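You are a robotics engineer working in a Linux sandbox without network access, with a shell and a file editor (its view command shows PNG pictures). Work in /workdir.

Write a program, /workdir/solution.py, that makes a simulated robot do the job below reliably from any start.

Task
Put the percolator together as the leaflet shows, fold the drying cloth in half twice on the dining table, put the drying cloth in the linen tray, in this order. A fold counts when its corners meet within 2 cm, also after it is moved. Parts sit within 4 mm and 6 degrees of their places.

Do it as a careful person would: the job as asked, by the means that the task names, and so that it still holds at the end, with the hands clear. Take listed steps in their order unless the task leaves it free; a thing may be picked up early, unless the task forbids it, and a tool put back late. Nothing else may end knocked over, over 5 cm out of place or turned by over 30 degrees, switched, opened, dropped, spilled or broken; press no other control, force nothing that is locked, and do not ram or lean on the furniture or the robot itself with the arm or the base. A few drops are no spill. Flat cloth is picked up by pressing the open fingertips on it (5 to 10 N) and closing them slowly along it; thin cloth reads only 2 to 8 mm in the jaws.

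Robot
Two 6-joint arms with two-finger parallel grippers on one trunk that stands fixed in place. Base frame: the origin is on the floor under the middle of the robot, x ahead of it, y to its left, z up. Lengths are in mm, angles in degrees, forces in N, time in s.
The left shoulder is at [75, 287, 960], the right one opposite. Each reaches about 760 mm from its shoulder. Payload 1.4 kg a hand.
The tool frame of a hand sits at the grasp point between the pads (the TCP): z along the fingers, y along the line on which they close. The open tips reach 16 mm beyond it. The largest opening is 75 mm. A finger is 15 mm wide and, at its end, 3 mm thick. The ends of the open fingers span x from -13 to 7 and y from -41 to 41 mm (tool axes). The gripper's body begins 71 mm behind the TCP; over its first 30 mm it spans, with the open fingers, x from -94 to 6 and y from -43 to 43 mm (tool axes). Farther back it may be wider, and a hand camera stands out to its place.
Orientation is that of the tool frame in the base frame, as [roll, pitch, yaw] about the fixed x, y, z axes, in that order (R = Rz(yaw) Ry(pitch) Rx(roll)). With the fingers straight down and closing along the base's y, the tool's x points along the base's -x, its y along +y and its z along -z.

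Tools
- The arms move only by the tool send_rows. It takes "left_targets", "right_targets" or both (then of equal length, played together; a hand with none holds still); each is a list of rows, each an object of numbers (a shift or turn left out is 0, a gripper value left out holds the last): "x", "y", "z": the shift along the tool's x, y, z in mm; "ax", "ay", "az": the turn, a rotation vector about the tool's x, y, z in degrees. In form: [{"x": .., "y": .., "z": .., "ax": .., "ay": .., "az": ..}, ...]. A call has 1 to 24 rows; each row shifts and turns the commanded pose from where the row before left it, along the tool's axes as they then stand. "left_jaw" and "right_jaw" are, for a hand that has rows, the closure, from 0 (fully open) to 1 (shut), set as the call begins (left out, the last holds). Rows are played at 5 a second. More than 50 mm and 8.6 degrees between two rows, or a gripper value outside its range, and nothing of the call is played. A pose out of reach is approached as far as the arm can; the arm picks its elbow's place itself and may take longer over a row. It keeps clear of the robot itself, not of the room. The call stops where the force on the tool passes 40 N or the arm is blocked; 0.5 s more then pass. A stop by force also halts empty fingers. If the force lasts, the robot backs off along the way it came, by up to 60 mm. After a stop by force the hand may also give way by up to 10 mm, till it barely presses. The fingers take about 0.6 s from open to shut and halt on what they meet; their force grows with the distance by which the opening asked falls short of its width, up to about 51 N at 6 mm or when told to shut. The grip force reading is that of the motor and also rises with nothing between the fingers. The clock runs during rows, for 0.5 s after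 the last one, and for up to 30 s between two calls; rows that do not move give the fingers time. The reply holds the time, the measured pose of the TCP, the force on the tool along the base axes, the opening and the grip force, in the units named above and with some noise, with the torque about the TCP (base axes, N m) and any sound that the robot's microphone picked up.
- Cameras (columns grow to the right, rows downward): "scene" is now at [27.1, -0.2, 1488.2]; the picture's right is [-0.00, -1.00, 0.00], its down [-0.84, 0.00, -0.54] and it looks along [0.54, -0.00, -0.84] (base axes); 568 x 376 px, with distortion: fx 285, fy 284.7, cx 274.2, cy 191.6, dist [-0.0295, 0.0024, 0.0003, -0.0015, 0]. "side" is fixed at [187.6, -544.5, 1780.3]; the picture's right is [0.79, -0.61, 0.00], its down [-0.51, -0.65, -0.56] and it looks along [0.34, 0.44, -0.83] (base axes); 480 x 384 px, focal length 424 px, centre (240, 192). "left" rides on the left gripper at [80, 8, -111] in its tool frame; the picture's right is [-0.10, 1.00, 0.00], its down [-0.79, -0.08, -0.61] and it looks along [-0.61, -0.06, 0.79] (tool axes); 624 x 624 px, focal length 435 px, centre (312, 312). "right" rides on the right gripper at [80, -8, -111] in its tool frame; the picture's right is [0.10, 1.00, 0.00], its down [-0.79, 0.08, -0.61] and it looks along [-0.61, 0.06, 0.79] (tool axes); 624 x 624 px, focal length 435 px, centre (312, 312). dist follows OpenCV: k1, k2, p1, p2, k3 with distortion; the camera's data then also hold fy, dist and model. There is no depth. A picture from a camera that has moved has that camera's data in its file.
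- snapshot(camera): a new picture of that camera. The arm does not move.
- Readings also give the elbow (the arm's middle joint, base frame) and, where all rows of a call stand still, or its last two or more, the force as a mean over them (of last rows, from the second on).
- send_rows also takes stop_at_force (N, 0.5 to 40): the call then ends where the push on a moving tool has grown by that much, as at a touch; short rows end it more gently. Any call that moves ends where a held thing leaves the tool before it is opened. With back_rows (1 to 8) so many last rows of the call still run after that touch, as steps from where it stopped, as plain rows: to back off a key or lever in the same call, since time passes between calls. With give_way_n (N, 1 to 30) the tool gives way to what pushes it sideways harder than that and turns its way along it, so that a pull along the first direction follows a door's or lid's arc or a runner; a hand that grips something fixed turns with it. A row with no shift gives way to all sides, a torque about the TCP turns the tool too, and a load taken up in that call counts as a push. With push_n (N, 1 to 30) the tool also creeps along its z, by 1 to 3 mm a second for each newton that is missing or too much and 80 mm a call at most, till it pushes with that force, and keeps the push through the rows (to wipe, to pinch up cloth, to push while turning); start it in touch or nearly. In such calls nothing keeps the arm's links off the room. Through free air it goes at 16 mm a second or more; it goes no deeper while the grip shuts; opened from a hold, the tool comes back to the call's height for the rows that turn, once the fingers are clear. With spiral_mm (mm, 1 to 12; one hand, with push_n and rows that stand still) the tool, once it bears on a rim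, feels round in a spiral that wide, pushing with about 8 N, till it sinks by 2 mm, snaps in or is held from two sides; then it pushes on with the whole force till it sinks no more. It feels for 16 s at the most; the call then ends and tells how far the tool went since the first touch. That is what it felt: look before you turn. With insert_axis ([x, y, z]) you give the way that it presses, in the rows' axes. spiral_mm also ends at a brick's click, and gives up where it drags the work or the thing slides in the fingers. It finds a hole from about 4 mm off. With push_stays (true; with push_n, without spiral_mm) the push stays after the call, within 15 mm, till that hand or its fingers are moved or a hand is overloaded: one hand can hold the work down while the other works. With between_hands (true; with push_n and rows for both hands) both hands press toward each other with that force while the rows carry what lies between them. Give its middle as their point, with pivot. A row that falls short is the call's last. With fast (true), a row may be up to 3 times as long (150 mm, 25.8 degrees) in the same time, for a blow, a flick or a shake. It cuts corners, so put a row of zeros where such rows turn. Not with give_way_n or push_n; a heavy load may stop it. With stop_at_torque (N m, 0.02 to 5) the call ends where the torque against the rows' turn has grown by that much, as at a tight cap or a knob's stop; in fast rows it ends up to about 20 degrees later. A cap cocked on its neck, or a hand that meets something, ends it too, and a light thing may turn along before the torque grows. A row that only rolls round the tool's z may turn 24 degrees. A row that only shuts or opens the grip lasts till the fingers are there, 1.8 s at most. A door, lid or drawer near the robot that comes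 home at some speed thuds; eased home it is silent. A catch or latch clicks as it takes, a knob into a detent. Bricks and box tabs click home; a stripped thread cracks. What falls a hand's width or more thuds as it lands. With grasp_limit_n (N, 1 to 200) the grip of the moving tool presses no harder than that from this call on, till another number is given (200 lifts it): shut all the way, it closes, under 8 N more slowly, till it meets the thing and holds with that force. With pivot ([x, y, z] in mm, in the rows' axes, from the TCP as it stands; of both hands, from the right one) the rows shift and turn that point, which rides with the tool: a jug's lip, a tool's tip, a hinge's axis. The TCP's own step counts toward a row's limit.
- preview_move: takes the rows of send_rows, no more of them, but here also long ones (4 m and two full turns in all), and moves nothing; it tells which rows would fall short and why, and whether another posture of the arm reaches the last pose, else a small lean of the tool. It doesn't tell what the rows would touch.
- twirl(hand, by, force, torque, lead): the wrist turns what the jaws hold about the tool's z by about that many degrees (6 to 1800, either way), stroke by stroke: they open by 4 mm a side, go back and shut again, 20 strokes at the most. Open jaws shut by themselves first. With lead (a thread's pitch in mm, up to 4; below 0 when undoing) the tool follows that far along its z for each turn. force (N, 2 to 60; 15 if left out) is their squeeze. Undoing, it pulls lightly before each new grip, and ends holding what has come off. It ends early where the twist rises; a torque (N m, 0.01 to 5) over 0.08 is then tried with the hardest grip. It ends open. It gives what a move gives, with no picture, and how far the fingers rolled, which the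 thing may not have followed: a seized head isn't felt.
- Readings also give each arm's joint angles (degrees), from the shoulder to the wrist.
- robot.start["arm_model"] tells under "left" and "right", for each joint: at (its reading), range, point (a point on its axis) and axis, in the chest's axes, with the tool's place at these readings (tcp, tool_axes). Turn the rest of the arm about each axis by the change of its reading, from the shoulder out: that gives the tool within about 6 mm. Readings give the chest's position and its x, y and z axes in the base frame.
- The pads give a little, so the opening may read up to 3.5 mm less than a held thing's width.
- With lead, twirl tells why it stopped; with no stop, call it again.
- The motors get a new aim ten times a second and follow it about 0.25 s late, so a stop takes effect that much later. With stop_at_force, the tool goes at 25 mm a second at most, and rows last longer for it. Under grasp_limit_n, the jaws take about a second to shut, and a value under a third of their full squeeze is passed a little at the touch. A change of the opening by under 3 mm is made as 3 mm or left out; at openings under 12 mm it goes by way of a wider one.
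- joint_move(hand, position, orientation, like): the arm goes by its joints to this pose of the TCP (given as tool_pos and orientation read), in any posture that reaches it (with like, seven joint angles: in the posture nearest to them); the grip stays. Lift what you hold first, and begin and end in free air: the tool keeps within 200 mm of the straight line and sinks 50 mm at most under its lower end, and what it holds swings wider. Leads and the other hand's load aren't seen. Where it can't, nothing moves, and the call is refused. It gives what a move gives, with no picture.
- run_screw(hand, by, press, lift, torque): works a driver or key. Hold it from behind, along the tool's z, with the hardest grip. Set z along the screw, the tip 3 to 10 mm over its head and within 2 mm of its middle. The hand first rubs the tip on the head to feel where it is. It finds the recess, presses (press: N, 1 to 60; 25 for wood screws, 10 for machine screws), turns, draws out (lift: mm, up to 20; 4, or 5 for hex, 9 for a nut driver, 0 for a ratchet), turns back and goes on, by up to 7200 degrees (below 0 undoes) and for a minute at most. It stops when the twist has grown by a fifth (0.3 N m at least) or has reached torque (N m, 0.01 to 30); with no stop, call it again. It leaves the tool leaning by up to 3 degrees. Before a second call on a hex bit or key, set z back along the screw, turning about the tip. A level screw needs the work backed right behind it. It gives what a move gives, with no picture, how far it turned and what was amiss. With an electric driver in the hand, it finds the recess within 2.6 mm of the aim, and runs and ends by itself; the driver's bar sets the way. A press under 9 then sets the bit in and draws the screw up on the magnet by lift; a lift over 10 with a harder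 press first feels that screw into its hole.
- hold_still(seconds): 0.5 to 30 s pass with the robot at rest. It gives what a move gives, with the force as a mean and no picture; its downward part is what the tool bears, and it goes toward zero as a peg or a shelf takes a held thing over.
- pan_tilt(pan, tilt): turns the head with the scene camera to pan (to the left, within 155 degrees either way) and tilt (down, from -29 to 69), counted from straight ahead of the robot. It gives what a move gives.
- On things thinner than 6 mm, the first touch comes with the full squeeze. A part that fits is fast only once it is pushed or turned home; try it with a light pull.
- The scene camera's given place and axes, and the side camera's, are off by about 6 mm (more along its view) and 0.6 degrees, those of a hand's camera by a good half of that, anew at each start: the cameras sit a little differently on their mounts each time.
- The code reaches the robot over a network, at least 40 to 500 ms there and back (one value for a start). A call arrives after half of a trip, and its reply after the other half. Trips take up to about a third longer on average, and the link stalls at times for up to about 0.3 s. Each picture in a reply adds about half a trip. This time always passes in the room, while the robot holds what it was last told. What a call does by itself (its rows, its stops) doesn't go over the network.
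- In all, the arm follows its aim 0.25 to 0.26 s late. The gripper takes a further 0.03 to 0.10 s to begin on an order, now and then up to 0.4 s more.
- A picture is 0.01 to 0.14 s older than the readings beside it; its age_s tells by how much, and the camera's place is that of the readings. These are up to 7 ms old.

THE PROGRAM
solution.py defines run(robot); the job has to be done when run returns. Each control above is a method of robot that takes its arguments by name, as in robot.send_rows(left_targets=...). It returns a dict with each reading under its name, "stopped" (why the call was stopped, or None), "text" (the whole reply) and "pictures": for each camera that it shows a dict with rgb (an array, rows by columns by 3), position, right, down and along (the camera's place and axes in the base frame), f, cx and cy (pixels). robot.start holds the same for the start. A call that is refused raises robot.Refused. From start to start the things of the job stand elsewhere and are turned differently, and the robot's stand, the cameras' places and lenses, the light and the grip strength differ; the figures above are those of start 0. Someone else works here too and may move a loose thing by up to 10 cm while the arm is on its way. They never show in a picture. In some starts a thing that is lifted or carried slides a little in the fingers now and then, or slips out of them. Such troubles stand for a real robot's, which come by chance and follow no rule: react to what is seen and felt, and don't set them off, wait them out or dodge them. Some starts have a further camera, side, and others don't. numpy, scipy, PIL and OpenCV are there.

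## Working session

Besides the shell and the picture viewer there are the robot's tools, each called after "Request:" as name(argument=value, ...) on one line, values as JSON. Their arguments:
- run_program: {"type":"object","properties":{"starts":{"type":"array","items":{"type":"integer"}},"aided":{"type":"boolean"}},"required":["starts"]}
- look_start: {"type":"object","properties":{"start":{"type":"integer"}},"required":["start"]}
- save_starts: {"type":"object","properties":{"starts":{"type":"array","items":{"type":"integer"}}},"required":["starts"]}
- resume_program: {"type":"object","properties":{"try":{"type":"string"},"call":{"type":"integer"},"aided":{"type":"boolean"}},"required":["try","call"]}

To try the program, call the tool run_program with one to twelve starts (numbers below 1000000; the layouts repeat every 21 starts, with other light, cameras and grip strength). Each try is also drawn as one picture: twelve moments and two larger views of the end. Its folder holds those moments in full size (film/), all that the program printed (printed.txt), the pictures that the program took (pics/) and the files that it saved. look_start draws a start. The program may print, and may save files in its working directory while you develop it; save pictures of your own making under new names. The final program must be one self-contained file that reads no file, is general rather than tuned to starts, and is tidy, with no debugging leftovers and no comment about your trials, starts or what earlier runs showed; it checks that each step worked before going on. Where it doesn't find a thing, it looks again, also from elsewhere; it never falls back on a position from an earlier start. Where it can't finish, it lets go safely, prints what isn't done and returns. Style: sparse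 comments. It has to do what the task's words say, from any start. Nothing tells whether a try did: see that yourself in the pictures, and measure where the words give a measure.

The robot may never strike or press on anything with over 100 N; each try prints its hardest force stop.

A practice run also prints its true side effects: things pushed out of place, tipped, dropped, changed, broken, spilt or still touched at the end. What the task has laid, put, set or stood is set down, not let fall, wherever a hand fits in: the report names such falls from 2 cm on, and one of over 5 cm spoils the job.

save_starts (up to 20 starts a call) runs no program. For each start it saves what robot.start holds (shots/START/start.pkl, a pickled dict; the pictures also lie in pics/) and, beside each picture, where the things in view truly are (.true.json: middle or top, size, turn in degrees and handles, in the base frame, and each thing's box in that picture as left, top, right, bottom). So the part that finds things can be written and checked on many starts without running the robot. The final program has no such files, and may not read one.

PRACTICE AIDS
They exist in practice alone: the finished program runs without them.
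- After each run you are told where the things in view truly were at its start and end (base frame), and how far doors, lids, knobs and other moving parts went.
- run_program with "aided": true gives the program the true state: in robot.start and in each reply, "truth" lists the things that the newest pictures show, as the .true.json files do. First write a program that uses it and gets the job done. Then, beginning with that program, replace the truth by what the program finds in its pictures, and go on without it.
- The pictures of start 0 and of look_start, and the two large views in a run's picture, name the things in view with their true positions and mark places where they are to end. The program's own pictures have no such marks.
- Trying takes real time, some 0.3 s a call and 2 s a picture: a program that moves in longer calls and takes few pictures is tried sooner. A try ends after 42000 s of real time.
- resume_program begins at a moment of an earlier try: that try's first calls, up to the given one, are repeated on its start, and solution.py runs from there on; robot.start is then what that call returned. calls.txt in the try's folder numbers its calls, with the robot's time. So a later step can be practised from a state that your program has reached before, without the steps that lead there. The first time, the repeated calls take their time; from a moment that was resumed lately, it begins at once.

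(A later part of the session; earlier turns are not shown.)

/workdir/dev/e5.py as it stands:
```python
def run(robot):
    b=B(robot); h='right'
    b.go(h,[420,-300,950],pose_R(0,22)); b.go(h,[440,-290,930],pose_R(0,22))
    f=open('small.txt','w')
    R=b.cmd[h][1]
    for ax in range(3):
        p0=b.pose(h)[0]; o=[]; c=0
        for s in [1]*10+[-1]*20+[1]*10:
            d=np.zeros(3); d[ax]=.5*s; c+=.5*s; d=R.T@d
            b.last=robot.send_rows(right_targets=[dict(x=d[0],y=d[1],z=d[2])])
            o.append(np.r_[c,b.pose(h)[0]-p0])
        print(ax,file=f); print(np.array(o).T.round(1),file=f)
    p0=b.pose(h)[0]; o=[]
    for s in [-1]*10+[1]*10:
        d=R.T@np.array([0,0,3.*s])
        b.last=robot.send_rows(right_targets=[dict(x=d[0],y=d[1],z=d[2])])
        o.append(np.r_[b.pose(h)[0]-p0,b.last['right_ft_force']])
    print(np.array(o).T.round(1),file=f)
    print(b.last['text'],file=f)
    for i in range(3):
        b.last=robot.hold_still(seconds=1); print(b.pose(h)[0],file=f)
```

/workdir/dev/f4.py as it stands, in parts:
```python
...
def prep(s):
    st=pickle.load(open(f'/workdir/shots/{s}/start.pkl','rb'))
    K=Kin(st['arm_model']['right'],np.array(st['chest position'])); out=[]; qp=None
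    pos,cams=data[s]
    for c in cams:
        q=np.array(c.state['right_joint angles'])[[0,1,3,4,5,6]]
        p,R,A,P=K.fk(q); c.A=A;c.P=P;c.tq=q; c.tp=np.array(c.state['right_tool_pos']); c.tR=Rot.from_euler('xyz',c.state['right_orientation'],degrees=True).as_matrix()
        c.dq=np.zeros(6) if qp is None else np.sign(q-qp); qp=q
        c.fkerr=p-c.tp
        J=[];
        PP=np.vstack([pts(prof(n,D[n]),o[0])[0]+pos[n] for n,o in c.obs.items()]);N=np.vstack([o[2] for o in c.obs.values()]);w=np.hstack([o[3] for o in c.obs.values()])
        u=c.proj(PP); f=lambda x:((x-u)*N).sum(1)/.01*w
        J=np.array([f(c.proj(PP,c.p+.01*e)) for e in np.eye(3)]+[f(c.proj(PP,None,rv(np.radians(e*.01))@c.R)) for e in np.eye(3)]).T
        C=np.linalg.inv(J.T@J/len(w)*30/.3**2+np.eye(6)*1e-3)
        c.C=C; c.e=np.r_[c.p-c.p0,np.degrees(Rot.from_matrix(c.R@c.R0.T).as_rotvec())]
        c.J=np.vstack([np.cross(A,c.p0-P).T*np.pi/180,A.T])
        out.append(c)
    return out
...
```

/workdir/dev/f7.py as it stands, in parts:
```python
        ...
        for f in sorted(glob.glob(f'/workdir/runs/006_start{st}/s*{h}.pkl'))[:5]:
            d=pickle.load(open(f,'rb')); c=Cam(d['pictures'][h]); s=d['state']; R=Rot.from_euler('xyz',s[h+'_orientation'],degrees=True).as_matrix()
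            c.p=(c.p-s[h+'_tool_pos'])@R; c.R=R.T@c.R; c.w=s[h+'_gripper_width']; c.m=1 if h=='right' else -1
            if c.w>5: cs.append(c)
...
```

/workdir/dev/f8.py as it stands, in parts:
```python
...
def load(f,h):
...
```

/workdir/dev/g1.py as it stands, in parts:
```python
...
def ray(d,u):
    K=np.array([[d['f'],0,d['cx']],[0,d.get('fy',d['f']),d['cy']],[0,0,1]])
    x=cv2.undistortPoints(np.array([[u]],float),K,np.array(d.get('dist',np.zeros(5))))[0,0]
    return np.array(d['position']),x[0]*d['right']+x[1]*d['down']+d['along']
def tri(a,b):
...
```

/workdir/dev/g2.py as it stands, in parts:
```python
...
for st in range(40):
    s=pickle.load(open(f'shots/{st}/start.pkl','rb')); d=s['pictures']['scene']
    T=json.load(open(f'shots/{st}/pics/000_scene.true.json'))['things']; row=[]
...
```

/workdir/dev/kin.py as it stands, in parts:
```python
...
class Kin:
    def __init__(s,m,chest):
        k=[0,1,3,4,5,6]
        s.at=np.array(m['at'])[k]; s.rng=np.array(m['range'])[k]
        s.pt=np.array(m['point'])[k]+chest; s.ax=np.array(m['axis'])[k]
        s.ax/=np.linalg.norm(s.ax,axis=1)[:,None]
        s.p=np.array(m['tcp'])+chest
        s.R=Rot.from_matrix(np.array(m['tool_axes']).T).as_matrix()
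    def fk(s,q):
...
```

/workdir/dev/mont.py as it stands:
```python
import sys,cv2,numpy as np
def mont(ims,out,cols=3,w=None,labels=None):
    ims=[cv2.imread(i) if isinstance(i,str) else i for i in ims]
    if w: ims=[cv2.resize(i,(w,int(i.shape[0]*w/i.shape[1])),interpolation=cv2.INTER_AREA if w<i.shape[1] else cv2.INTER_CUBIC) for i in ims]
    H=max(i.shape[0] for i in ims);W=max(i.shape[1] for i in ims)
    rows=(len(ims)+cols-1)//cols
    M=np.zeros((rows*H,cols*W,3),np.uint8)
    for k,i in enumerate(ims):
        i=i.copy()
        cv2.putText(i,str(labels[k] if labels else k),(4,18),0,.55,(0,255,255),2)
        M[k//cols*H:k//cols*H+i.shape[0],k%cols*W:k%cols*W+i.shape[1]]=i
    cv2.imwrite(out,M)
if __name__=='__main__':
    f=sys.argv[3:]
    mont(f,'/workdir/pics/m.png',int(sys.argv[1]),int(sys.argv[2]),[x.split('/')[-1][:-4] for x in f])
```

View /workdir/pics/m.png

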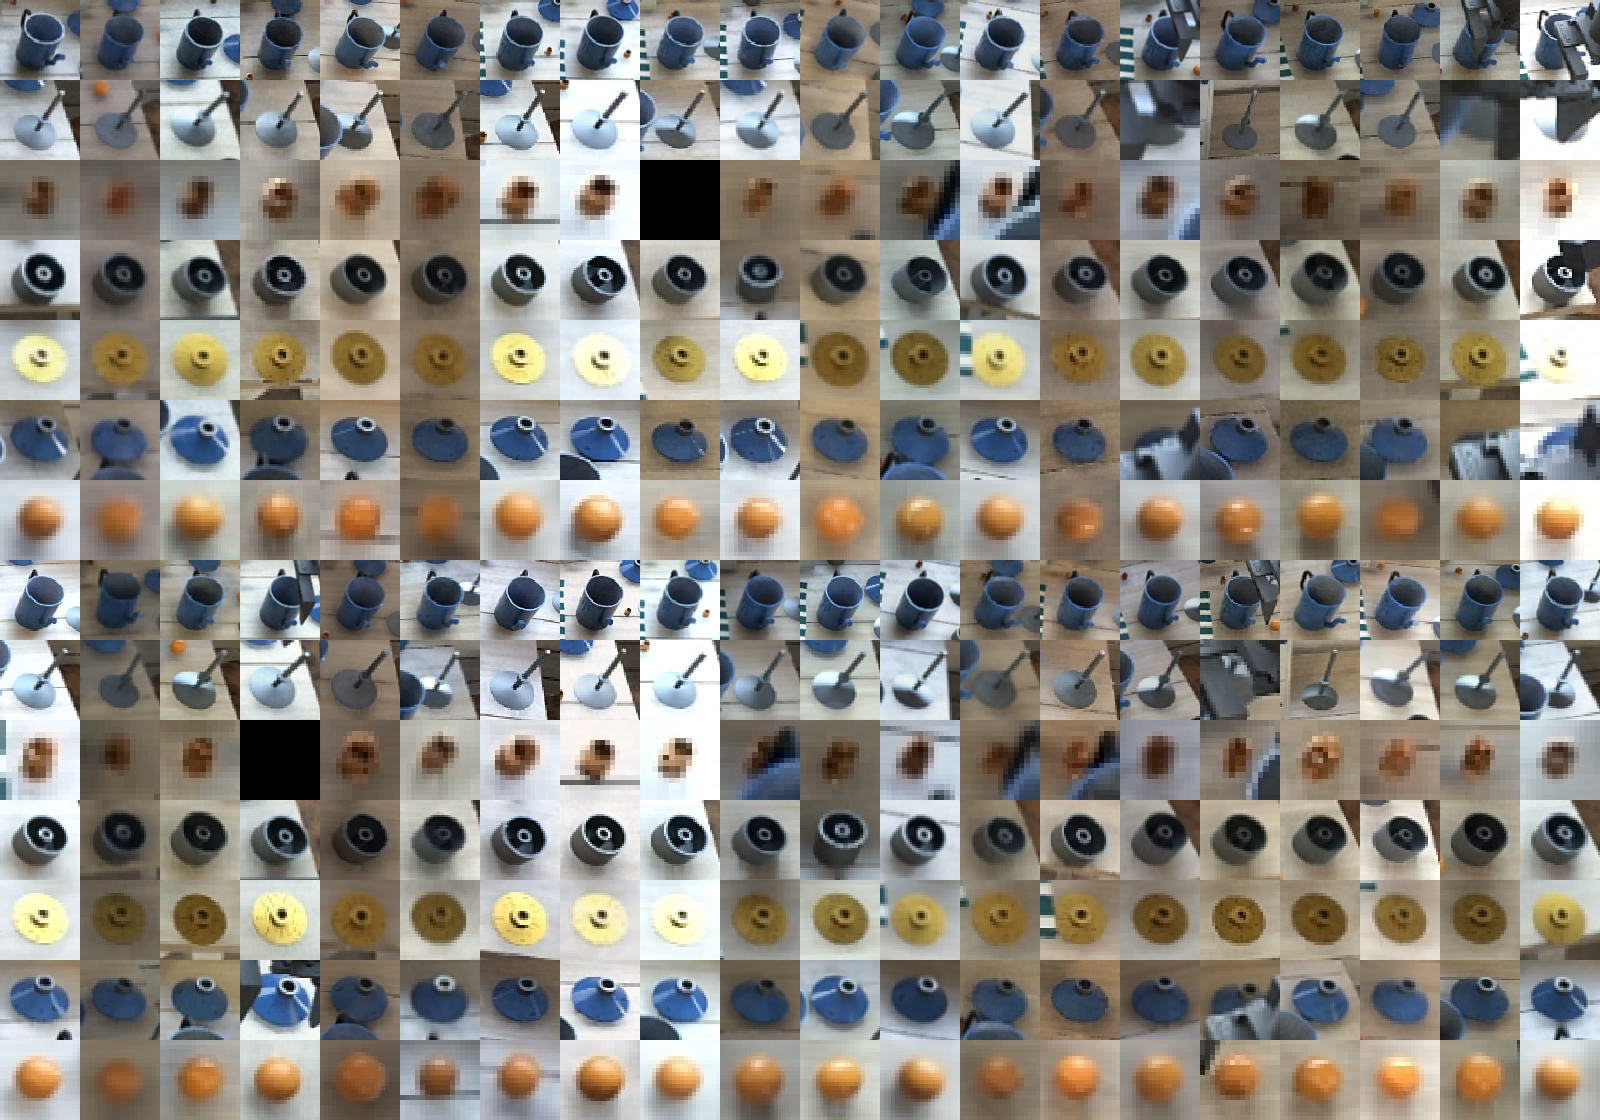

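```bash
mkdir -p /workdir/dev/src; cd /workdir; cat > dev/src/a_core.py <<'EOF'
"""Put the percolator together, fold the drying cloth twice and lay it in the linen tray."""
import itertools

import cv2
import numpy as np
from scipy.ndimage import distance_transform_edt
from scipy.spatial.transform import Rotation

TABLE = 750.0
EYE = np.eye(3)
UP = EYE[2]
DEG = np.pi / 180


class Trouble(Exception):
    """A step has failed."""


def rot(vector):
    return Rotation.from_rotvec(vector).as_matrix()


def rotvec(matrix):
    return Rotation.from_matrix(matrix).as_rotvec()


def norm(v):
    return np.linalg.norm(v, axis=-1)


def unit(v):
    return v / (norm(v)[..., None] + 1e-12)


def skew(v):
    return np.cross(EYE, v)


def heading(v):
    return np.arctan2(v[..., 1], v[..., 0]) / DEG


def level(yaw):
    return np.array([np.cos(yaw * DEG), np.sin(yaw * DEG), 0.0])


def facing(yaw, pitch, spin=0.0):
    """Tool axes with the fingers leaning out from straight down by pitch, toward yaw."""
    angles = np.stack(np.broadcast_arrays(yaw + 180.0, pitch + 180.0, spin), -1)
    return Rotation.from_euler("ZYZ", angles, degrees=True).as_matrix()


def twists(point, axes):
    """Twists (v, w) of shifts along, and of turns about, three axes through a point."""
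    return np.block([[axes, skew(point) @ axes], [np.zeros((3, 3)), axes]])


class Belief:
    """One Gaussian over all that is uncertain: arm errors, camera errors and the places of things."""

    def __init__(self):
        self.mean, self.cov, self.index = np.zeros(0), np.zeros((0, 0)), {}

    def __getitem__(self, name):
        return self.mean[self.index[name]]

    def reset(self, name, mean, spread):
        if name not in self.index:
            self.index[name] = slice(len(self.mean), len(self.mean) + len(spread))
            self.mean, self.cov = np.pad(self.mean, (0, len(spread))), np.pad(self.cov, (0, len(spread)))
        i = self.index[name]
        self.mean[i] = mean
        self.cov[i, :] = self.cov[:, i] = 0
        self.loosen(name, spread)

    def loosen(self, name, spread):
        i = self.index[name]
        self.cov[i, i] += np.diag(np.square(spread))

    def place(self, name, block):
        """Widen the derivatives by one block to derivatives by the whole state."""
        whole = np.zeros((len(block), len(self.mean)))
        whole[:, self.index[name]] = block
        return whole

    def save(self):
        return self.mean.copy(), self.cov.copy()

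    def restore(self, saved):
        self.mean, self.cov = saved[0].copy(), saved[1].copy()

    def update(self, prior, rows, misses):
        """One Gauss-Newton step from the prior; rows and misses are in standard deviations."""
        mean, cov = prior
        basis, rows = np.linalg.qr(rows)
        misses = basis.T @ misses + rows @ (self.mean - mean)
        gain = np.linalg.solve(rows @ cov @ rows.T + np.eye(len(rows)), rows @ cov).T
        keep = np.eye(len(mean)) - gain @ rows
        self.mean, self.cov = mean + gain @ misses, keep @ cov @ keep.T + gain @ gain.T


class Arm:
    """Kinematics of one arm, and where its tool truly is."""

    JOINTS = [0, 1, 3, 4, 5, 6]
    MASSES = np.array([1.2, 1.0, 0.4, 0.4, 0.7])
    ERRORS = np.r_[np.array([0.4, 0.15, 0.5, 1.4, 1.2, 1.7]) * DEG,      # zero points
                   np.array([0.06, 0.05, 0.3, 0.5, 0.3]) * DEG,          # sag per N m
                   np.full(5, 0.2 * DEG),                                # backlash
                   4.5, 4.5, 4.0, 0.6 * DEG, 0.7 * DEG,                  # place of the base
                   0.6, 0.6, 0.6]                                        # link lengths
    PLAY = np.r_[np.array([0.09, 0.015, 0.025, 0.04, 0.07, 0.04]) * DEG, 0.2, 0.2, 0.2]

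    def __init__(self, side, start, belief):
        self.side, self.belief = side, belief
        self.mirror = 1 if side == "right" else -1
        model, chest = start["arm_model"][side], np.array(start["chest position"])
        self.zero = np.array(model["at"])[self.JOINTS] * DEG
        self.limits = (np.array(model["range"])[self.JOINTS] + [1.5, -1.5]).T * DEG
        self.points = np.array(model["point"])[self.JOINTS] + chest
        self.axes = unit(np.array(model["axis"])[self.JOINTS])
        self.skews = [skew(axis) for axis in self.axes]
        self.tcp = np.array(model["tcp"]) + chest
        self.tcp_axes = rot(rotvec(np.array(model["tool_axes"]).T))
        self.base = self.points[0]
        self.read(start)
        p, R = picture_pose(start["pictures"][side])
        self.mount = (p - self.p) @ self.R, self.R.T @ R
        self.aim = self.p, self.R
        belief.reset(side, 0, self.ERRORS)
        belief.reset(side + " play", 0, self.PLAY)
        belief.reset(side + " mount", 0, [4, 3.5, 4.5] + [0.35 * DEG] * 3)

    def read(self, reply):
        self.p = np.array(reply[self.side + "_tool_pos"])
        self.R = Rotation.from_euler("xyz", reply[self.side + "_orientation"], degrees=True).as_matrix()
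        self.q = np.array(reply[self.side + "_joint angles"])[self.JOINTS] * DEG
        self.width = reply[self.side + "_gripper_width"]
        self.force = np.array(reply[self.side + "_ft_force"])
        self.basis = self.error_basis(self.q)

    def chain(self, q):
        """Tool place, tool axes, joint axes and joint points for a batch of joint angles."""
        R, shift, axes, points = np.broadcast_to(EYE, q.shape[:-1] + (3, 3)), 0, [], []
        for i, K in enumerate(self.skews):
            axes.append(R @ self.axes[i])
            points.append(R @ self.points[i] + shift)
            angle = (q[..., i] - self.zero[i])[..., None, None]
            R = R @ (EYE + np.sin(angle) * K + (1 - np.cos(angle)) * (K @ K))
            shift = points[-1] - R @ self.points[i]
        return R @ self.tcp + shift, R @ self.tcp_axes, np.stack(axes, -2), np.stack(points, -2)

    def solve(self, p, R, lever=200.0):
        """Joint angles for a batch of poses, and by how much they miss; a short lever lets the tool lean."""
        p = np.broadcast_to(p, np.broadcast_shapes(np.shape(p), R.shape[:-1]))
        q = np.zeros(p.shape[:-1] + (6,)) + np.array([0, 30, 90, 45, 90, 0]) * DEG
        q[..., 0] = heading(p - 150 * R[..., 2] - self.base) * DEG * self.axes[0, 2]
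        free = np.ones_like(q)
        for _ in range(30):
            p0, R0, axes, points = self.chain(q)
            miss = np.concatenate([p - p0, lever * rotvec(R @ R0.swapaxes(-1, -2))], -1)
            if norm(miss).max() < 0.05:
                break
            J = np.concatenate([np.cross(axes, p0[..., None, :] - points), lever * axes], -1)
            pull = (J @ miss[..., None])[..., 0]
            free = ~((q <= self.limits[0]) & (pull < 0) | (q >= self.limits[1]) & (pull > 0))
            J = J * free[..., None]
            step = np.linalg.solve(J @ J.swapaxes(-1, -2) + 150 * np.eye(6), J @ miss[..., None])[..., 0]
            q = np.clip(q + step / np.maximum(1, np.abs(step).max(-1, keepdims=True) / 0.35), *self.limits)
        return q, norm(miss)

    def error_basis(self, q):
        """Twists of the tool per unit of each arm error, and per unit of play."""
        p, R, axes, points = self.chain(q)
        joints = np.vstack([np.cross(points, axes).T, axes.T])
        centres = np.array([points[1:3].mean(0), points[2:4].mean(0), points[4], points[5], p + R @ [-40, 0, -90]])
        torque = np.array([axes[j] @ np.cross(self.MASSES[j - 1:] @ (centres[j - 1:] - points[j]), -0.00981 * UP)
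                           for j in range(1, 6)])
        links = np.vstack([unit(np.diff(points[1:5], axis=0)).T, np.zeros((3, 3))])
        base = twists(self.base, EYE)
        return (np.hstack([joints, joints[:, 1:] * torque, joints[:, 1:] * np.tanh(torque / 0.05), base[:, :5], links]),
                np.hstack([joints, base[:, :3]]))

    def error(self, basis):
        twist = basis[0] @ self.belief[self.side] + basis[1] @ self.belief[self.side + " play"]
        return twist[:3], twist[3:]

    def pose(self):
        v, w = self.error(self.basis)
        return self.p + v + np.cross(w, self.p), rot(w) @ self.R

    def twist(self):
        return self.belief.place(self.side, self.basis[0]) + self.belief.place(self.side + " play", self.basis[1])

    def reading_for(self, p, R):
        """What the readings say when the tool is truly at this pose."""
        read_p, read_R = p, R
        for _ in range(2):
            v, w = self.error(self.error_basis(self.solve(read_p, read_R)[0]))
            read_p, read_R = np.linalg.solve(EYE + skew(w), p - v), rot(-w) @ R
        return read_p, read_R


def picture_pose(picture):
    axes = np.array([picture["right"], picture["down"], picture["along"]], float).T
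    return np.array(picture["position"], float), rot(rotvec(axes))
EOF
cat > dev/src/b_vision.py <<'EOF'


class Shape:
    """A body of revolution: its section (radius, height), the corners that show as rims, the sides as outlines."""

    GRAIN = 4

    def __init__(self, section, rims, sides):
        self.section, self.rims, self.sides = np.array(section, float), rims, sides
        self.radius, self.height = self.section.max(0)
        solid = np.zeros((int(self.height + 20) * self.GRAIN, int(self.radius + 10) * self.GRAIN), np.uint8)
        cv2.fillPoly(solid, [np.int32((self.section + [0, 10]) * self.GRAIN * 16)], 1, shift=4)
        self.field = np.float32(distance_transform_edt(1 - solid) - distance_transform_edt(solid)) / self.GRAIN

    def distance(self, points):
        r, z = np.hypot(points[..., 0], points[..., 1]), points[..., 2] + 10
        column = np.minimum(r * self.GRAIN + 0.5, self.field.shape[1] - 1).astype(int)
        row = np.clip(z * self.GRAIN + 0.5, 0, len(self.field) - 1).astype(int)
        return self.field[row, column] + np.maximum(np.hypot(r - column / self.GRAIN, z - row / self.GRAIN) - 0.2, 0)

    def edges(self, eye, step):
        """Points and tangents of the edges for a camera at eye."""
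        reach, toward = np.hypot(eye[0], eye[1]) + 1e-6, np.arctan2(eye[1], eye[0])
        slopes, found = np.diff(self.section, axis=0), []
        for k in self.rims:
            r, z = self.section[abs(k)]
            angles = np.linspace(0, 2 * np.pi, max(12, int(2 * np.pi * r / step)), endpoint=False)
            if k < 0:
                lit = [dz * (reach * np.cos(angles - toward) - r) - dr * (eye[2] - z) for dr, dz in slopes[-k - 1:-k + 1]]
                angles = angles[lit[0] * lit[1] < 0]
            found += [(r, z, a, 0, 0, 1) for a in angles]
        for k in self.sides:
            (r, z), (dr, dz) = self.section[k], slopes[k]
            graze, count = (r + dr / dz * (eye[2] - z)) / reach, max(1, int(np.hypot(dr, dz) / step))
            if abs(graze) < 1:
                found += [(r + t * dr, z + t * dz, toward + side * np.arccos(graze), dr, dz, 0)
                          for t in (np.arange(count) + 0.5) / count for side in (-1, 1)]
        r, z, a, dr, dz, da = np.array(found).T
        c, s = np.cos(a), np.sin(a)
        return np.c_[r * c, r * s, z], unit(np.c_[dr * c - da * s, dr * s + da * c, dz])

    def hides(self, points, eye):
        rays, middle, size = unit(eye - points), UP * self.height / 2, np.hypot(self.radius, self.height / 2)
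        along = ((middle - points) * rays).sum(1)
        near = (norm(points + along[:, None] * rays - middle) < size) & (along > -size) & (along < norm(eye - points))
        steps = np.maximum(along[near, None] + np.arange(-size, size, 1.2), 0.9)
        near[near] = (self.distance(points[near, None] + steps[..., None] * rays[near, None]) < -0.3).any(1)
        return near


SHAPES = {
    "pot": Shape([(0, 0), (46.9, 0), (46.9, 114.6), (43.75, 114.6), (43.75, 3), (0, 3)], [1, 2, 3], [1]),
    "stem": Shape([(0, 0), (41.4, 0), (41.4, 3.2), (4.8, 11.5), (4.8, 46.5), (10.9, 46.5), (10.9, 50.4), (4.8, 50.4),
                   (4.8, 131), (0, 131)], [1, 2, 5, 6, 8], [2, 3, 5, 7]),
    "spring": Shape([(6.2, 0), (8.6, 0), (8.6, 20), (6.2, 20), (6.2, 0)], [1, 2, 3], [1]),
    "cup": Shape([(5.3, 0), (29, 0), (29, 39.9), (25.95, 39.9), (25.95, 3), (8.7, 3), (8.7, 38), (5.3, 38), (5.3, 0)],
                 [1, 2, 3, 6, 7], [1]),
    "plate": Shape([(5.3, 0), (29.5, 0), (29.5, 2.7), (11, 2.7), (11, 14), (5.3, 14), (5.3, 0)], [1, 2, 3, 4, 5], [3]),
    "lid": Shape([(39, 0), (42.2, 0), (42.2, 7), (47.9, 7), (47.9, 9.2), (14.5, 32.4), (14.5, 45.8), (9.8, 45.8),
                  (9.8, 33), (0, 33), (0, 30), (12, 30), (39, 11)], [1, 3, 4, 5, 6, 7], [1, 4, 5]),
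    "knob": Shape([(0, 0), (9.2, 0), (9.2, 8.15), (14.1, 8.15), (14.85, 16.9), (12.6, 23.6), (7.2, 30), (0, 30)],
                  [1, 3, -4, -5, -6], [1, 3, 4, 5]),
}


class Part:
    """One part of the percolator, lying in the room or riding in a hand."""

    def __init__(self, name, belief):
        self.name, self.belief, self.shape = name, belief, SHAPES[name]
        self.holder, self.frame, self.pivot, self.known = None, EYE, 0.0, False
        belief.reset(name, 0, np.ones(5))

    def put(self, place, spread, rise=0.1, tilt=0.03):
        self.holder, self.frame, self.pivot, self.known = None, EYE, 0.0, True
        self.belief.reset(self.name, np.r_[place, 0, 0], [spread, spread, rise, tilt * DEG, tilt * DEG])

    def attach(self, arm):
        (p, R), (tool_p, tool_R) = self.pose(), arm.pose()
        R = R @ rot(UP * heading(-tool_R[:, 1] @ R) * DEG + UP * np.pi / 2)
        self.holder, self.frame, self.pivot = arm, tool_R.T @ R, (tool_p - p) @ R[:, 2]
        place = (p - tool_p) @ R + UP * self.pivot
        self.belief.reset(self.name, [place[0], 0, place[2], 0, 0], [2, 0.7, 1.5, 1.5 * DEG, 3 * DEG])

    def anchor(self):
        p, R = self.holder.pose() if self.holder else (np.zeros(3), EYE)
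        return p + R @ self.frame @ self.belief[self.name][:3], R @ self.frame

    def pose(self):
        p, R = self.anchor()
        R = R @ rot(np.r_[self.belief[self.name][3:], 0])
        return p - self.pivot * R[:, 2], R

    def at(self, height=0.0):
        p, R = self.pose()
        return p + height * R[:, 2]

    def twist(self):
        own = self.belief.place(self.name, twists(*self.anchor())[:, :5])
        return own + self.holder.twist() if self.holder else own

    def edges(self, eye, step):
        return self.shape.edges(eye, step)

    def hides(self, points, eye):
        p, R = self.pose()
        return self.shape.hides((points - p) @ R, (eye - p) @ R)


class Fingers:
    """The fingers as a camera sees them; y counts outward from a finger's inner face."""

    LINES = [
        (1, [(5.37, 2.32, 16), (5.2, 5.01, 1.75), (5.49, 7.26, -12.1), (5.59, 15.14, -31.31), (5.63, 24.36, -53.47)]),
        (1, [(4.52, -0.07, 15.33), (-4.97, -0.1, 15.29)]),
        (1, [(-6.53, -0.09, 14.44), (-13.73, -0.08, 6.82), (-19.43, -0.02, 0.46), (-28.02, 0.44, -9.86),
             (-39.26, 1.16, -22.54), (-49.12, 0.83, -39.35)]),
        (-1, [(5.45, 2.66, 16), (5.35, 5.24, 2.3), (5.51, 7.76, -12.33), (5.57, 14.37, -28.24), (5.57, 22.08, -46.59)]),
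        (-1, [(4.47, 0.28, 15.17), (-5.03, 0.26, 15.15)]),
        (-1, [(-6.02, 0.2, 14.03), (-13.03, 0.23, 6.59), (-18.71, 0.31, 0.54), (-26.8, 0.77, -9.66)]),
    ]
    DEPTHS = [-70, -53, -31, -22, -12, 0, 14, 16]
    THICKNESS = [26, 24.5, 15, 11.5, 7.5, 5.3, 2.9, 2.6]
    FAR_SIDE = [-60, -55, -45, -39, -30, -19.5, -6.5, -5]

    def __init__(self, arm):
        self.arm, self.name = arm, "fingers"
        self.pose, self.twist = arm.pose, arm.twist

    def edges(self, eye, step):
        points, tangents = [], []
        for side, line in self.LINES:
            line = (np.array(line) + [0, self.arm.width / 2, 0]) * [1, side * self.arm.mirror, 1]
            for a, b in zip(line, line[1:]):
                count = int(norm(b - a) / 1.5)
                points += [a + (b - a) * (k + 0.5) / count for k in range(count)]
                tangents += [b - a] * count
        return np.array(points), unit(np.array(tangents))

    def hides(self, points, eye):
        p, R = self.pose()
        points, eye = (points - p) @ R, (eye - p) @ R
        z = np.arange(17.0, -63, -1.5)
        share = (z - eye[2]) / np.maximum(points[:, 2:] - eye[2], 1e-3)
        x, y = (eye[k] + share * (points[:, k:k + 1] - eye[k]) for k in (0, 1))
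        y = np.abs(y) - self.arm.width / 2
        inside = ((y > -0.4) & (y < np.interp(z, self.DEPTHS, self.THICKNESS) + 1.5) & (x < 6.5)
                  & (x > np.interp(z, self.DEPTHS, self.FAR_SIDE) - 1.5) & (share < 1))
        return inside.any(1) | (x[:, -1] < 9)


class View:
    """One picture, with its camera's pose as it is believed to be."""

    def __init__(self, picture, name, belief, arm=None):
        self.name, self.belief, self.arm = name, belief, arm
        self.f, self.centre = picture["f"], np.array([picture["cx"], picture["cy"]]) - 0.5
        self.given, self.rgb = picture_pose(picture), np.asarray(picture["rgb"], np.uint8)
        if "dist" in picture:
            lens = np.array([[self.f, 0, self.centre[0]], [0, picture.get("fy", self.f), self.centre[1]], [0, 0, 1]])
            ideal = np.array([[self.f, 0, self.centre[0]], [0, self.f, self.centre[1]], [0, 0, 1]])
            maps = cv2.initUndistortRectifyMap(lens, np.array(picture["dist"], float), EYE, ideal,
                                               self.rgb.shape[1::-1], cv2.CV_32FC1)
            self.rgb = cv2.remap(self.rgb, *maps, cv2.INTER_CUBIC, borderMode=cv2.BORDER_REPLICATE)
        self.size = np.array(self.rgb.shape[1::-1])
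        self.image = cv2.GaussianBlur(np.sqrt(self.rgb.astype(np.float32) + 8) * 16, (0, 0), 0.7)
        self.maps = {}
        if arm:
            arm.R = self.given[1] @ arm.mount[1].T
            arm.p = self.given[0] - arm.R @ arm.mount[0]
            belief.reset(arm.side + " play", 0, arm.PLAY)
        elif name not in belief.index:
            belief.reset(name, 0, [5, 5, 8] + [0.6 * DEG] * 3)

    def pose(self):
        if self.arm:
            (p, R), error = self.arm.pose(), self.belief[self.name + " mount"]
            return p + R @ (self.arm.mount[0] + error[:3]), R @ rot(error[3:]) @ self.arm.mount[1]
        (p, R), error = self.given, self.belief[self.name]
        return p + R @ error[:3], R @ rot(error[3:])

    def twist(self):
        if self.arm:
            own = twists(self.pose()[0], self.arm.pose()[1])
            return self.arm.twist() + self.belief.place(self.name + " mount", own)
        return self.belief.place(self.name, twists(*self.pose()))

    def project(self, points):
        p, R = self.pose()
        seen = (points - p) @ R
        return seen[..., :2] / np.maximum(seen[..., 2:], 1) * self.f + self.centre

    def cast(self, pixels, height=TABLE):
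        """Where the rays through these pixels meet a level plane."""
        p, R = self.pose()
        rays = (np.asarray(pixels) - self.centre) / self.f @ R[:, :2].T + R[:, 2]
        return p + rays * (height - p[2]) / np.minimum(rays[..., 2:], -1e-3)

    def shows(self, pixels, margin=5):
        return ((pixels > margin) & (pixels < self.size - 1 - margin)).all(-1)

    def motion(self, points):
        """How the pixels of these points move per unit of twist: n x 2 x 6."""
        p, R = self.pose()
        seen = (points - p) @ R
        depth = np.maximum(seen[:, 2], 1)[:, None, None]
        shift = (R.T[:2] - seen[:, :2, None] / depth * R[:, 2]) * self.f / depth
        return np.concatenate([shift, np.cross(points[:, None], shift)], -1)

    def directions(self, blur):
        """Edge strength by doubled angle, as two channels."""
        if blur not in self.maps:
            smooth = cv2.GaussianBlur(self.image, (0, 0), min(0.6 * blur, 1.3))
            gx, gy = cv2.Sobel(smooth, -1, 1, 0) / 8, cv2.Sobel(smooth, -1, 0, 1) / 8
            xx, xy, yy = (gx * gx).mean(2), (gx * gy).mean(2), (gy * gy).mean(2)
            field = np.dstack([xx - yy, 2 * xy]) / (xx + yy + 9)[..., None]
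            self.maps[blur] = cv2.GaussianBlur(field, (0, 0), 0.6 * blur) if blur > 1.5 else field
        return self.maps[blur]

    def nearest_edges(self, pixels, normals, reach):
        """Offsets along the normals to the best edge within reach, and the edges' strength from 0 to 1."""
        steps = np.arange(-reach - 1.5, reach + 1.6, 0.5)
        line = pixels[:, None] + steps[:, None] * normals[:, None]
        sideways = normals[:, None, ::-1] * [-1.2, 1.2]
        profile = sum(sample(self.image, line + k * sideways, cv2.INTER_CUBIC) for k in (-1, 0, 1)) / 3
        slope = np.sqrt(np.square(profile[:, 2:] - profile[:, :-2]).mean(2))
        middle = slope[:, 1:-1]
        merit = ((middle > slope[:, :-2]) & (middle >= slope[:, 2:])) * middle / (middle + 8)
        best, rows = (merit * np.exp(-0.5 * (steps[2:-2] / (0.6 * reach)) ** 2)).argmax(1), np.arange(len(pixels))
        a, b, c = (slope[rows, best + k] for k in range(3))
        offsets = steps[best + 2] + np.clip(0.25 * (a - c) / np.minimum(a - 2 * b + c, -1e-6), -0.5, 0.5)
        return offsets, (merit[rows, best] > 0) * np.clip((b - 2) / 8, 0, 1)


def sample(image, pixels, how=cv2.INTER_LINEAR):
    return cv2.remap(image, pixels.astype(np.float32), None, how, borderMode=cv2.BORDER_REPLICATE)


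class Outline:
    """The edges of one body that a view should show."""

    def __init__(self, view, body, covers):
        self.view, self.body = view, body
        (p, R), eye = body.pose(), view.pose()[0]
        points, tangents = body.edges((eye - p) @ R, max(norm(eye - p) - 40, 60) * 3.2 / view.f)
        world = points @ R.T + p
        seen = view.shows(view.project(world)) & ((world - eye) @ view.pose()[1][:, 2] > 25)
        for cover in covers:
            seen[seen] = ~cover.hides(world[seen], eye)
        self.points, self.tangents = points[seen], tangents[seen]

    def projected(self):
        p, R = self.body.pose()
        world = self.points @ R.T + p
        pixels = self.view.project(world)
        along = unit(self.view.project(world + 0.1 * self.tangents @ R.T) - pixels)
        return pixels, along[:, ::-1] * [-1, 1], self.view.motion(world), self.body.twist() - self.view.twist()

    def lock(self, belief):
        """Search all poses that the belief allows, from coarse to fine, and move its mean to the best."""
        pixels, normals, motion, twist = self.projected()
        pick = slice(None, None, 1 + len(pixels) // 130)
        pixels, normals, motion = pixels[pick], normals[pick], motion[pick].reshape(-1, 6)
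        values, vectors = np.linalg.eigh(belief.cov)
        root = vectors * np.sqrt(np.maximum(values, 0))
        u, s, vt = np.linalg.svd(motion @ twist @ root, full_matrices=False)
        modes, spread = (u * s)[:, :6].T.reshape(6, -1, 2), s[:6] / np.sqrt(len(pixels))
        doubled = np.c_[normals[:, 0] ** 2 - normals[:, 1] ** 2, 2 * normals.prod(1)]
        blurs = [b for b in (24, 12, 6, 3, 1.5) if np.prod(1 + 2 * np.floor(3.5 * spread / b + 0.3)) < 15000] or [24]
        best, spans = np.zeros((1, 6)), np.floor(3.5 * spread / blurs[-1] + 0.3)
        for blur in [b for b in (24, 12, 6, 3, 1.5) if b <= blurs[-1]]:
            grid = itertools.product(*(np.arange(-n, n + 1) * blur / (s + 1e-9) for n, s in zip(spans, spread)))
            tries = (best[:, None] + np.array(list(grid))).reshape(-1, 6)[:32000]
            field = sample(self.view.directions(blur), pixels + np.tensordot(tries, modes, 1))
            merit = np.einsum("tnk,nk->t", field, doubled) / len(pixels) * np.exp(-0.015 * np.square(tries).sum(1))
            best, spans = tries[np.argsort(-merit)[:20]], 1.0 * (spread > blur / 6)
        belief.mean = belief.mean + root @ vt[:6].T @ best[0]

    def measure(self, reach):
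        """Rows and misses for the filter, and the share of the edges that lie where they should."""
        pixels, normals, motion, twist = self.projected()
        offsets, strength = self.view.nearest_edges(pixels, normals, reach)
        weights = strength / np.sqrt(1 + (offsets / (0.25 * reach)) ** 2)
        weights *= np.sqrt(min(1, 30 / (np.square(weights).sum() + 1e-9))) / 0.35
        rows = np.einsum("nk,nkt->nt", normals, motion) * weights[:, None] @ twist
        return rows, offsets * weights, np.mean(np.minimum(1, 3 * strength) * (np.abs(offsets) < 0.9))


def refine(belief, prior, outlines, reaches):
    for reach in reaches:
        rows, misses, shares = zip(*(outline.measure(reach) for outline in outlines))
        belief.update(prior, np.vstack(rows), np.hstack(misses))
    return shares


def track(view, bodies, covers):
    """Fit these bodies to the picture and learn from it. Gives each body's match: None where it is out of sight."""
    belief, matches, found = view.belief, {}, []
    first = belief.save()
    for body in bodies:
        prior, outline = belief.save(), Outline(view, body, covers)
        matches[body.name] = None
        if len(outline.points) >= 16:
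            outline.lock(belief)
            outline = Outline(view, body, covers)
        if len(outline.points) >= 16:
            matches[body.name] = refine(belief, prior, [outline], (4, 3, 2, 2))[0]
        if (matches[body.name] or 0) > MATCH:
            found.append(outline)
        else:
            belief.restore(prior)
    if len(found) > 1:
        refine(belief, first, found, (2, 2))
    return matches


MATCH = 0.5
EOF
cat > dev/lib.py <<'EOF'
import glob,pickle,json,sys,time
for _f in sorted(glob.glob('/workdir/dev/src/[a-y]_*.py')): exec(compile(open(_f).read(),_f,'exec'))
sys.path.insert(0,'/workdir/dev')
from mont import mont
np.set_printoptions(suppress=True,precision=2,linewidth=170)
NAMES={'coffee pot':'pot','pump stem':'stem','copper spring':'spring','coffee filter cup':'cup','spreader plate':'plate','coffee pot lid':'lid','amber knob':'knob'}
def things(st):
    T={}
    for f in glob.glob(f'/workdir/shots/{st}/pics/*.true.json'):
        for t in json.load(open(f))['things']: T[NAMES.get(t['name'],t['name'])]=t
    return T
def start(st): return pickle.load(open(f'/workdir/shots/{st}/start.pkl','rb'))
def draw(view,bodies,covers,k=1):
    im=cv2.resize(view.rgb[...,::-1],None,fx=k,fy=k,interpolation=cv2.INTER_CUBIC)
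    for b in bodies:
        o=Outline(view,b,covers if b.name!='fingers' else [])
        if len(o.points):
            for x in o.projected()[0]: cv2.circle(im,tuple(np.int32(((x+.5)*k-.5)*16)),10,(0,0,255),-1,shift=4)
    return im
EOF
cat > dev/t1.py <<'EOF'
from lib import *
print(facing(20,30,10)-Rotation.from_euler('z',20,degrees=True).as_matrix()@Rotation.from_euler('y',-30,degrees=True).as_matrix()@np.diag([-1.,1,-1])@Rotation.from_euler('z',10,degrees=True).as_matrix())
rng=np.random.default_rng(0); ims=[]
for st in (0,1,2,3,4,7,11,19):
    s=start(st); T=things(st); b=Belief(); arm=Arm('right',s,b); F=Fingers(arm); P={n:Part(n,b) for n in SHAPES}
    t=time.time()
    v=View(s['pictures']['right'],'right',b,arm); m=track(v,[F],[]); print(st,'fingers',m,b['right mount'][:3],b['right mount'][3:]/DEG,np.sqrt(np.diag(b.cov))[b.index['right mount']][:3])
    e=rng.normal(0,6,2)
    for n in P: P[n].put(np.r_[T[n]['centre'][:2]+e+rng.normal(0,3,2),750],8)
    M=[]
    for k,f in enumerate(sorted(glob.glob(f'/workdir/runs/005_start{st}/s*right.pkl'))[:12]):
        d=pickle.load(open(f,'rb')); arm.read(d['state']); v=View(d['pictures']['right'],'right',b,arm)
        m=track(v,[P[n] for n in('pot','lid','cup','plate','stem','knob','spring')],[F]+list(P.values())); M.append([-1 if x is None else x for x in m.values()])
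        if k in(0,): ims.append(draw(v,P.values(),[F]+list(P.values())))
    print('\n'.join(' '.join('  .' if x<0 else '%3d'%(100*x) for x in r) for r in np.array(M).T) if st in(0,11) else '',end='')
    print(np.array([P[n].at()[:2]-T[n]['centre'][:2] for n in P]).T.round(1),round(time.time()-t,1))
mont(ims,'/workdir/pics/m.png',4,400)
EOF
cd dev; python3 t1.py
```

```text
[[ 1.72  0.39  0.  ]
 [ 0.26 -1.95  0.  ]
 [ 0.98 -0.17  0.  ]]
0 fingers {'fingers': np.float32(0.96613413)} [ 0.89 -0.55 -9.32] [ 0.13 -0.32 -0.22] [0.23 0.63 0.22]
 95  88  92  86  89  88  91  95  95  97  89  92
 80  88  93   .  85  82  80  90  92  86  82   .
  .  85   .   .   .  91  98   .   .   .  95  92
  .  97   .   . 100  98  93   .   .   .  94  87
 88  96  70   .  84  94  91  93  77  83  88  91
 86  94   .   .   .  96  90   .   .   .  94  95
  .  22  74  72  64   .   .  72  78  33   .   .[[-0.3 -2.2 -3.3 -2.5 -2.6 -1.5 -2.5]
 [-0.1 -1.2 -1.6 -0.8 -0.1 -0.8 -0.8]] 2.1
1 fingers {'fingers': np.float32(0.96271724)} [-1.02 -0.46 -0.78] [-0.21 -0.25  0.21] [0.18 0.52 0.2 ]
[[-5.9 -5.4 -8.  -6.9 -7.3 -5.6 -5.5]
 [-0.1 -0.8 -0.9 -1.8 -1.2  1.1 -0.5]] 2.0
2 fingers {'fingers': np.float32(0.94033325)} [-1.17 -0.68  0.18] [ 0.1  -0.    0.01] [0.19 0.53 0.2 ]
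[[ 1.1 -0.3 -0.7 -0.4  3.1  0.2  3.4]
 [ 4.4  3.3  3.6  3.1  5.6  3.8  9.1]] 1.9
3 fingers {'fingers': np.float32(0.9536807)} [ 5.37 -4.25 -5.41] [-0.35 -0.01  0.09] [0.25 0.57 0.23]
[[6.5 6.1 5.2 6.6 5.  6.4 6.1]
 [4.7 4.6 4.5 4.  3.8 5.  3.5]] 2.3
4 fingers {'fingers': np.float32(0.98035526)} [1.77 1.3  0.21] [ 0.02 -0.02 -0.15] [0.17 0.52 0.18]
[[ 3.6  2.8  2.7  2.1  2.6  2.7  3.8]
 [-1.2 -1.8 -0.7 -1.3 -0.8 -2.1 -2.3]] 2.0
7 fingers {'fingers': np.float32(0.94857514)} [ 4.27 -0.56 -6.05] [-0.41 -0.1  -0.08] [0.23 0.59 0.22]
[[ 4.4  1.8  3.1  1.1  2.7  3.2  1.3]
 [-2.4 -3.3 -3.5 -2.  -1.4 -4.7 -2.3]] 2.1
11 fingers {'fingers': np.float32(0.94941354)} [-1.65  1.3   0.  ] [-0.41  0.08 -0.01] [0.17 0.55 0.18]
 75  90 100  50   .  82  78  89  82  86  84  84
 80   .  52  80   .  77  83  83  83  85  79  81
  .  82   .  88  85  87   .   .  89   .  87  95
  .   .   .   .   .  97   .   .   .   .   .   .
 60  86  63  86  83  89  73  91  81  83  86  79
  .   .   .  90   .   .   .   .   .   .  70   .
 81   .   .   .   .   .  90  76   .  67   .   .[[ 1.6  0.5 -0.1 -0.8 -0.4  0.4 -0.1]
 [-1.5 -2.6 -3.  -2.4 -1.6 -2.9 -2.2]] 1.8
19 fingers {'fingers': np.float32(0.9580957)} [-5.2  -3.67  3.93] [-0.46 -0.56 -0.  ] [0.18 0.56 0.18]
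[[ 0.2 -1.2 -0.6 -1.9 -2.  -1.2 -2.5]
 [ 1.4  0.6  1.3  0.2  0.4  0.3 -0. ]] 1.6
```

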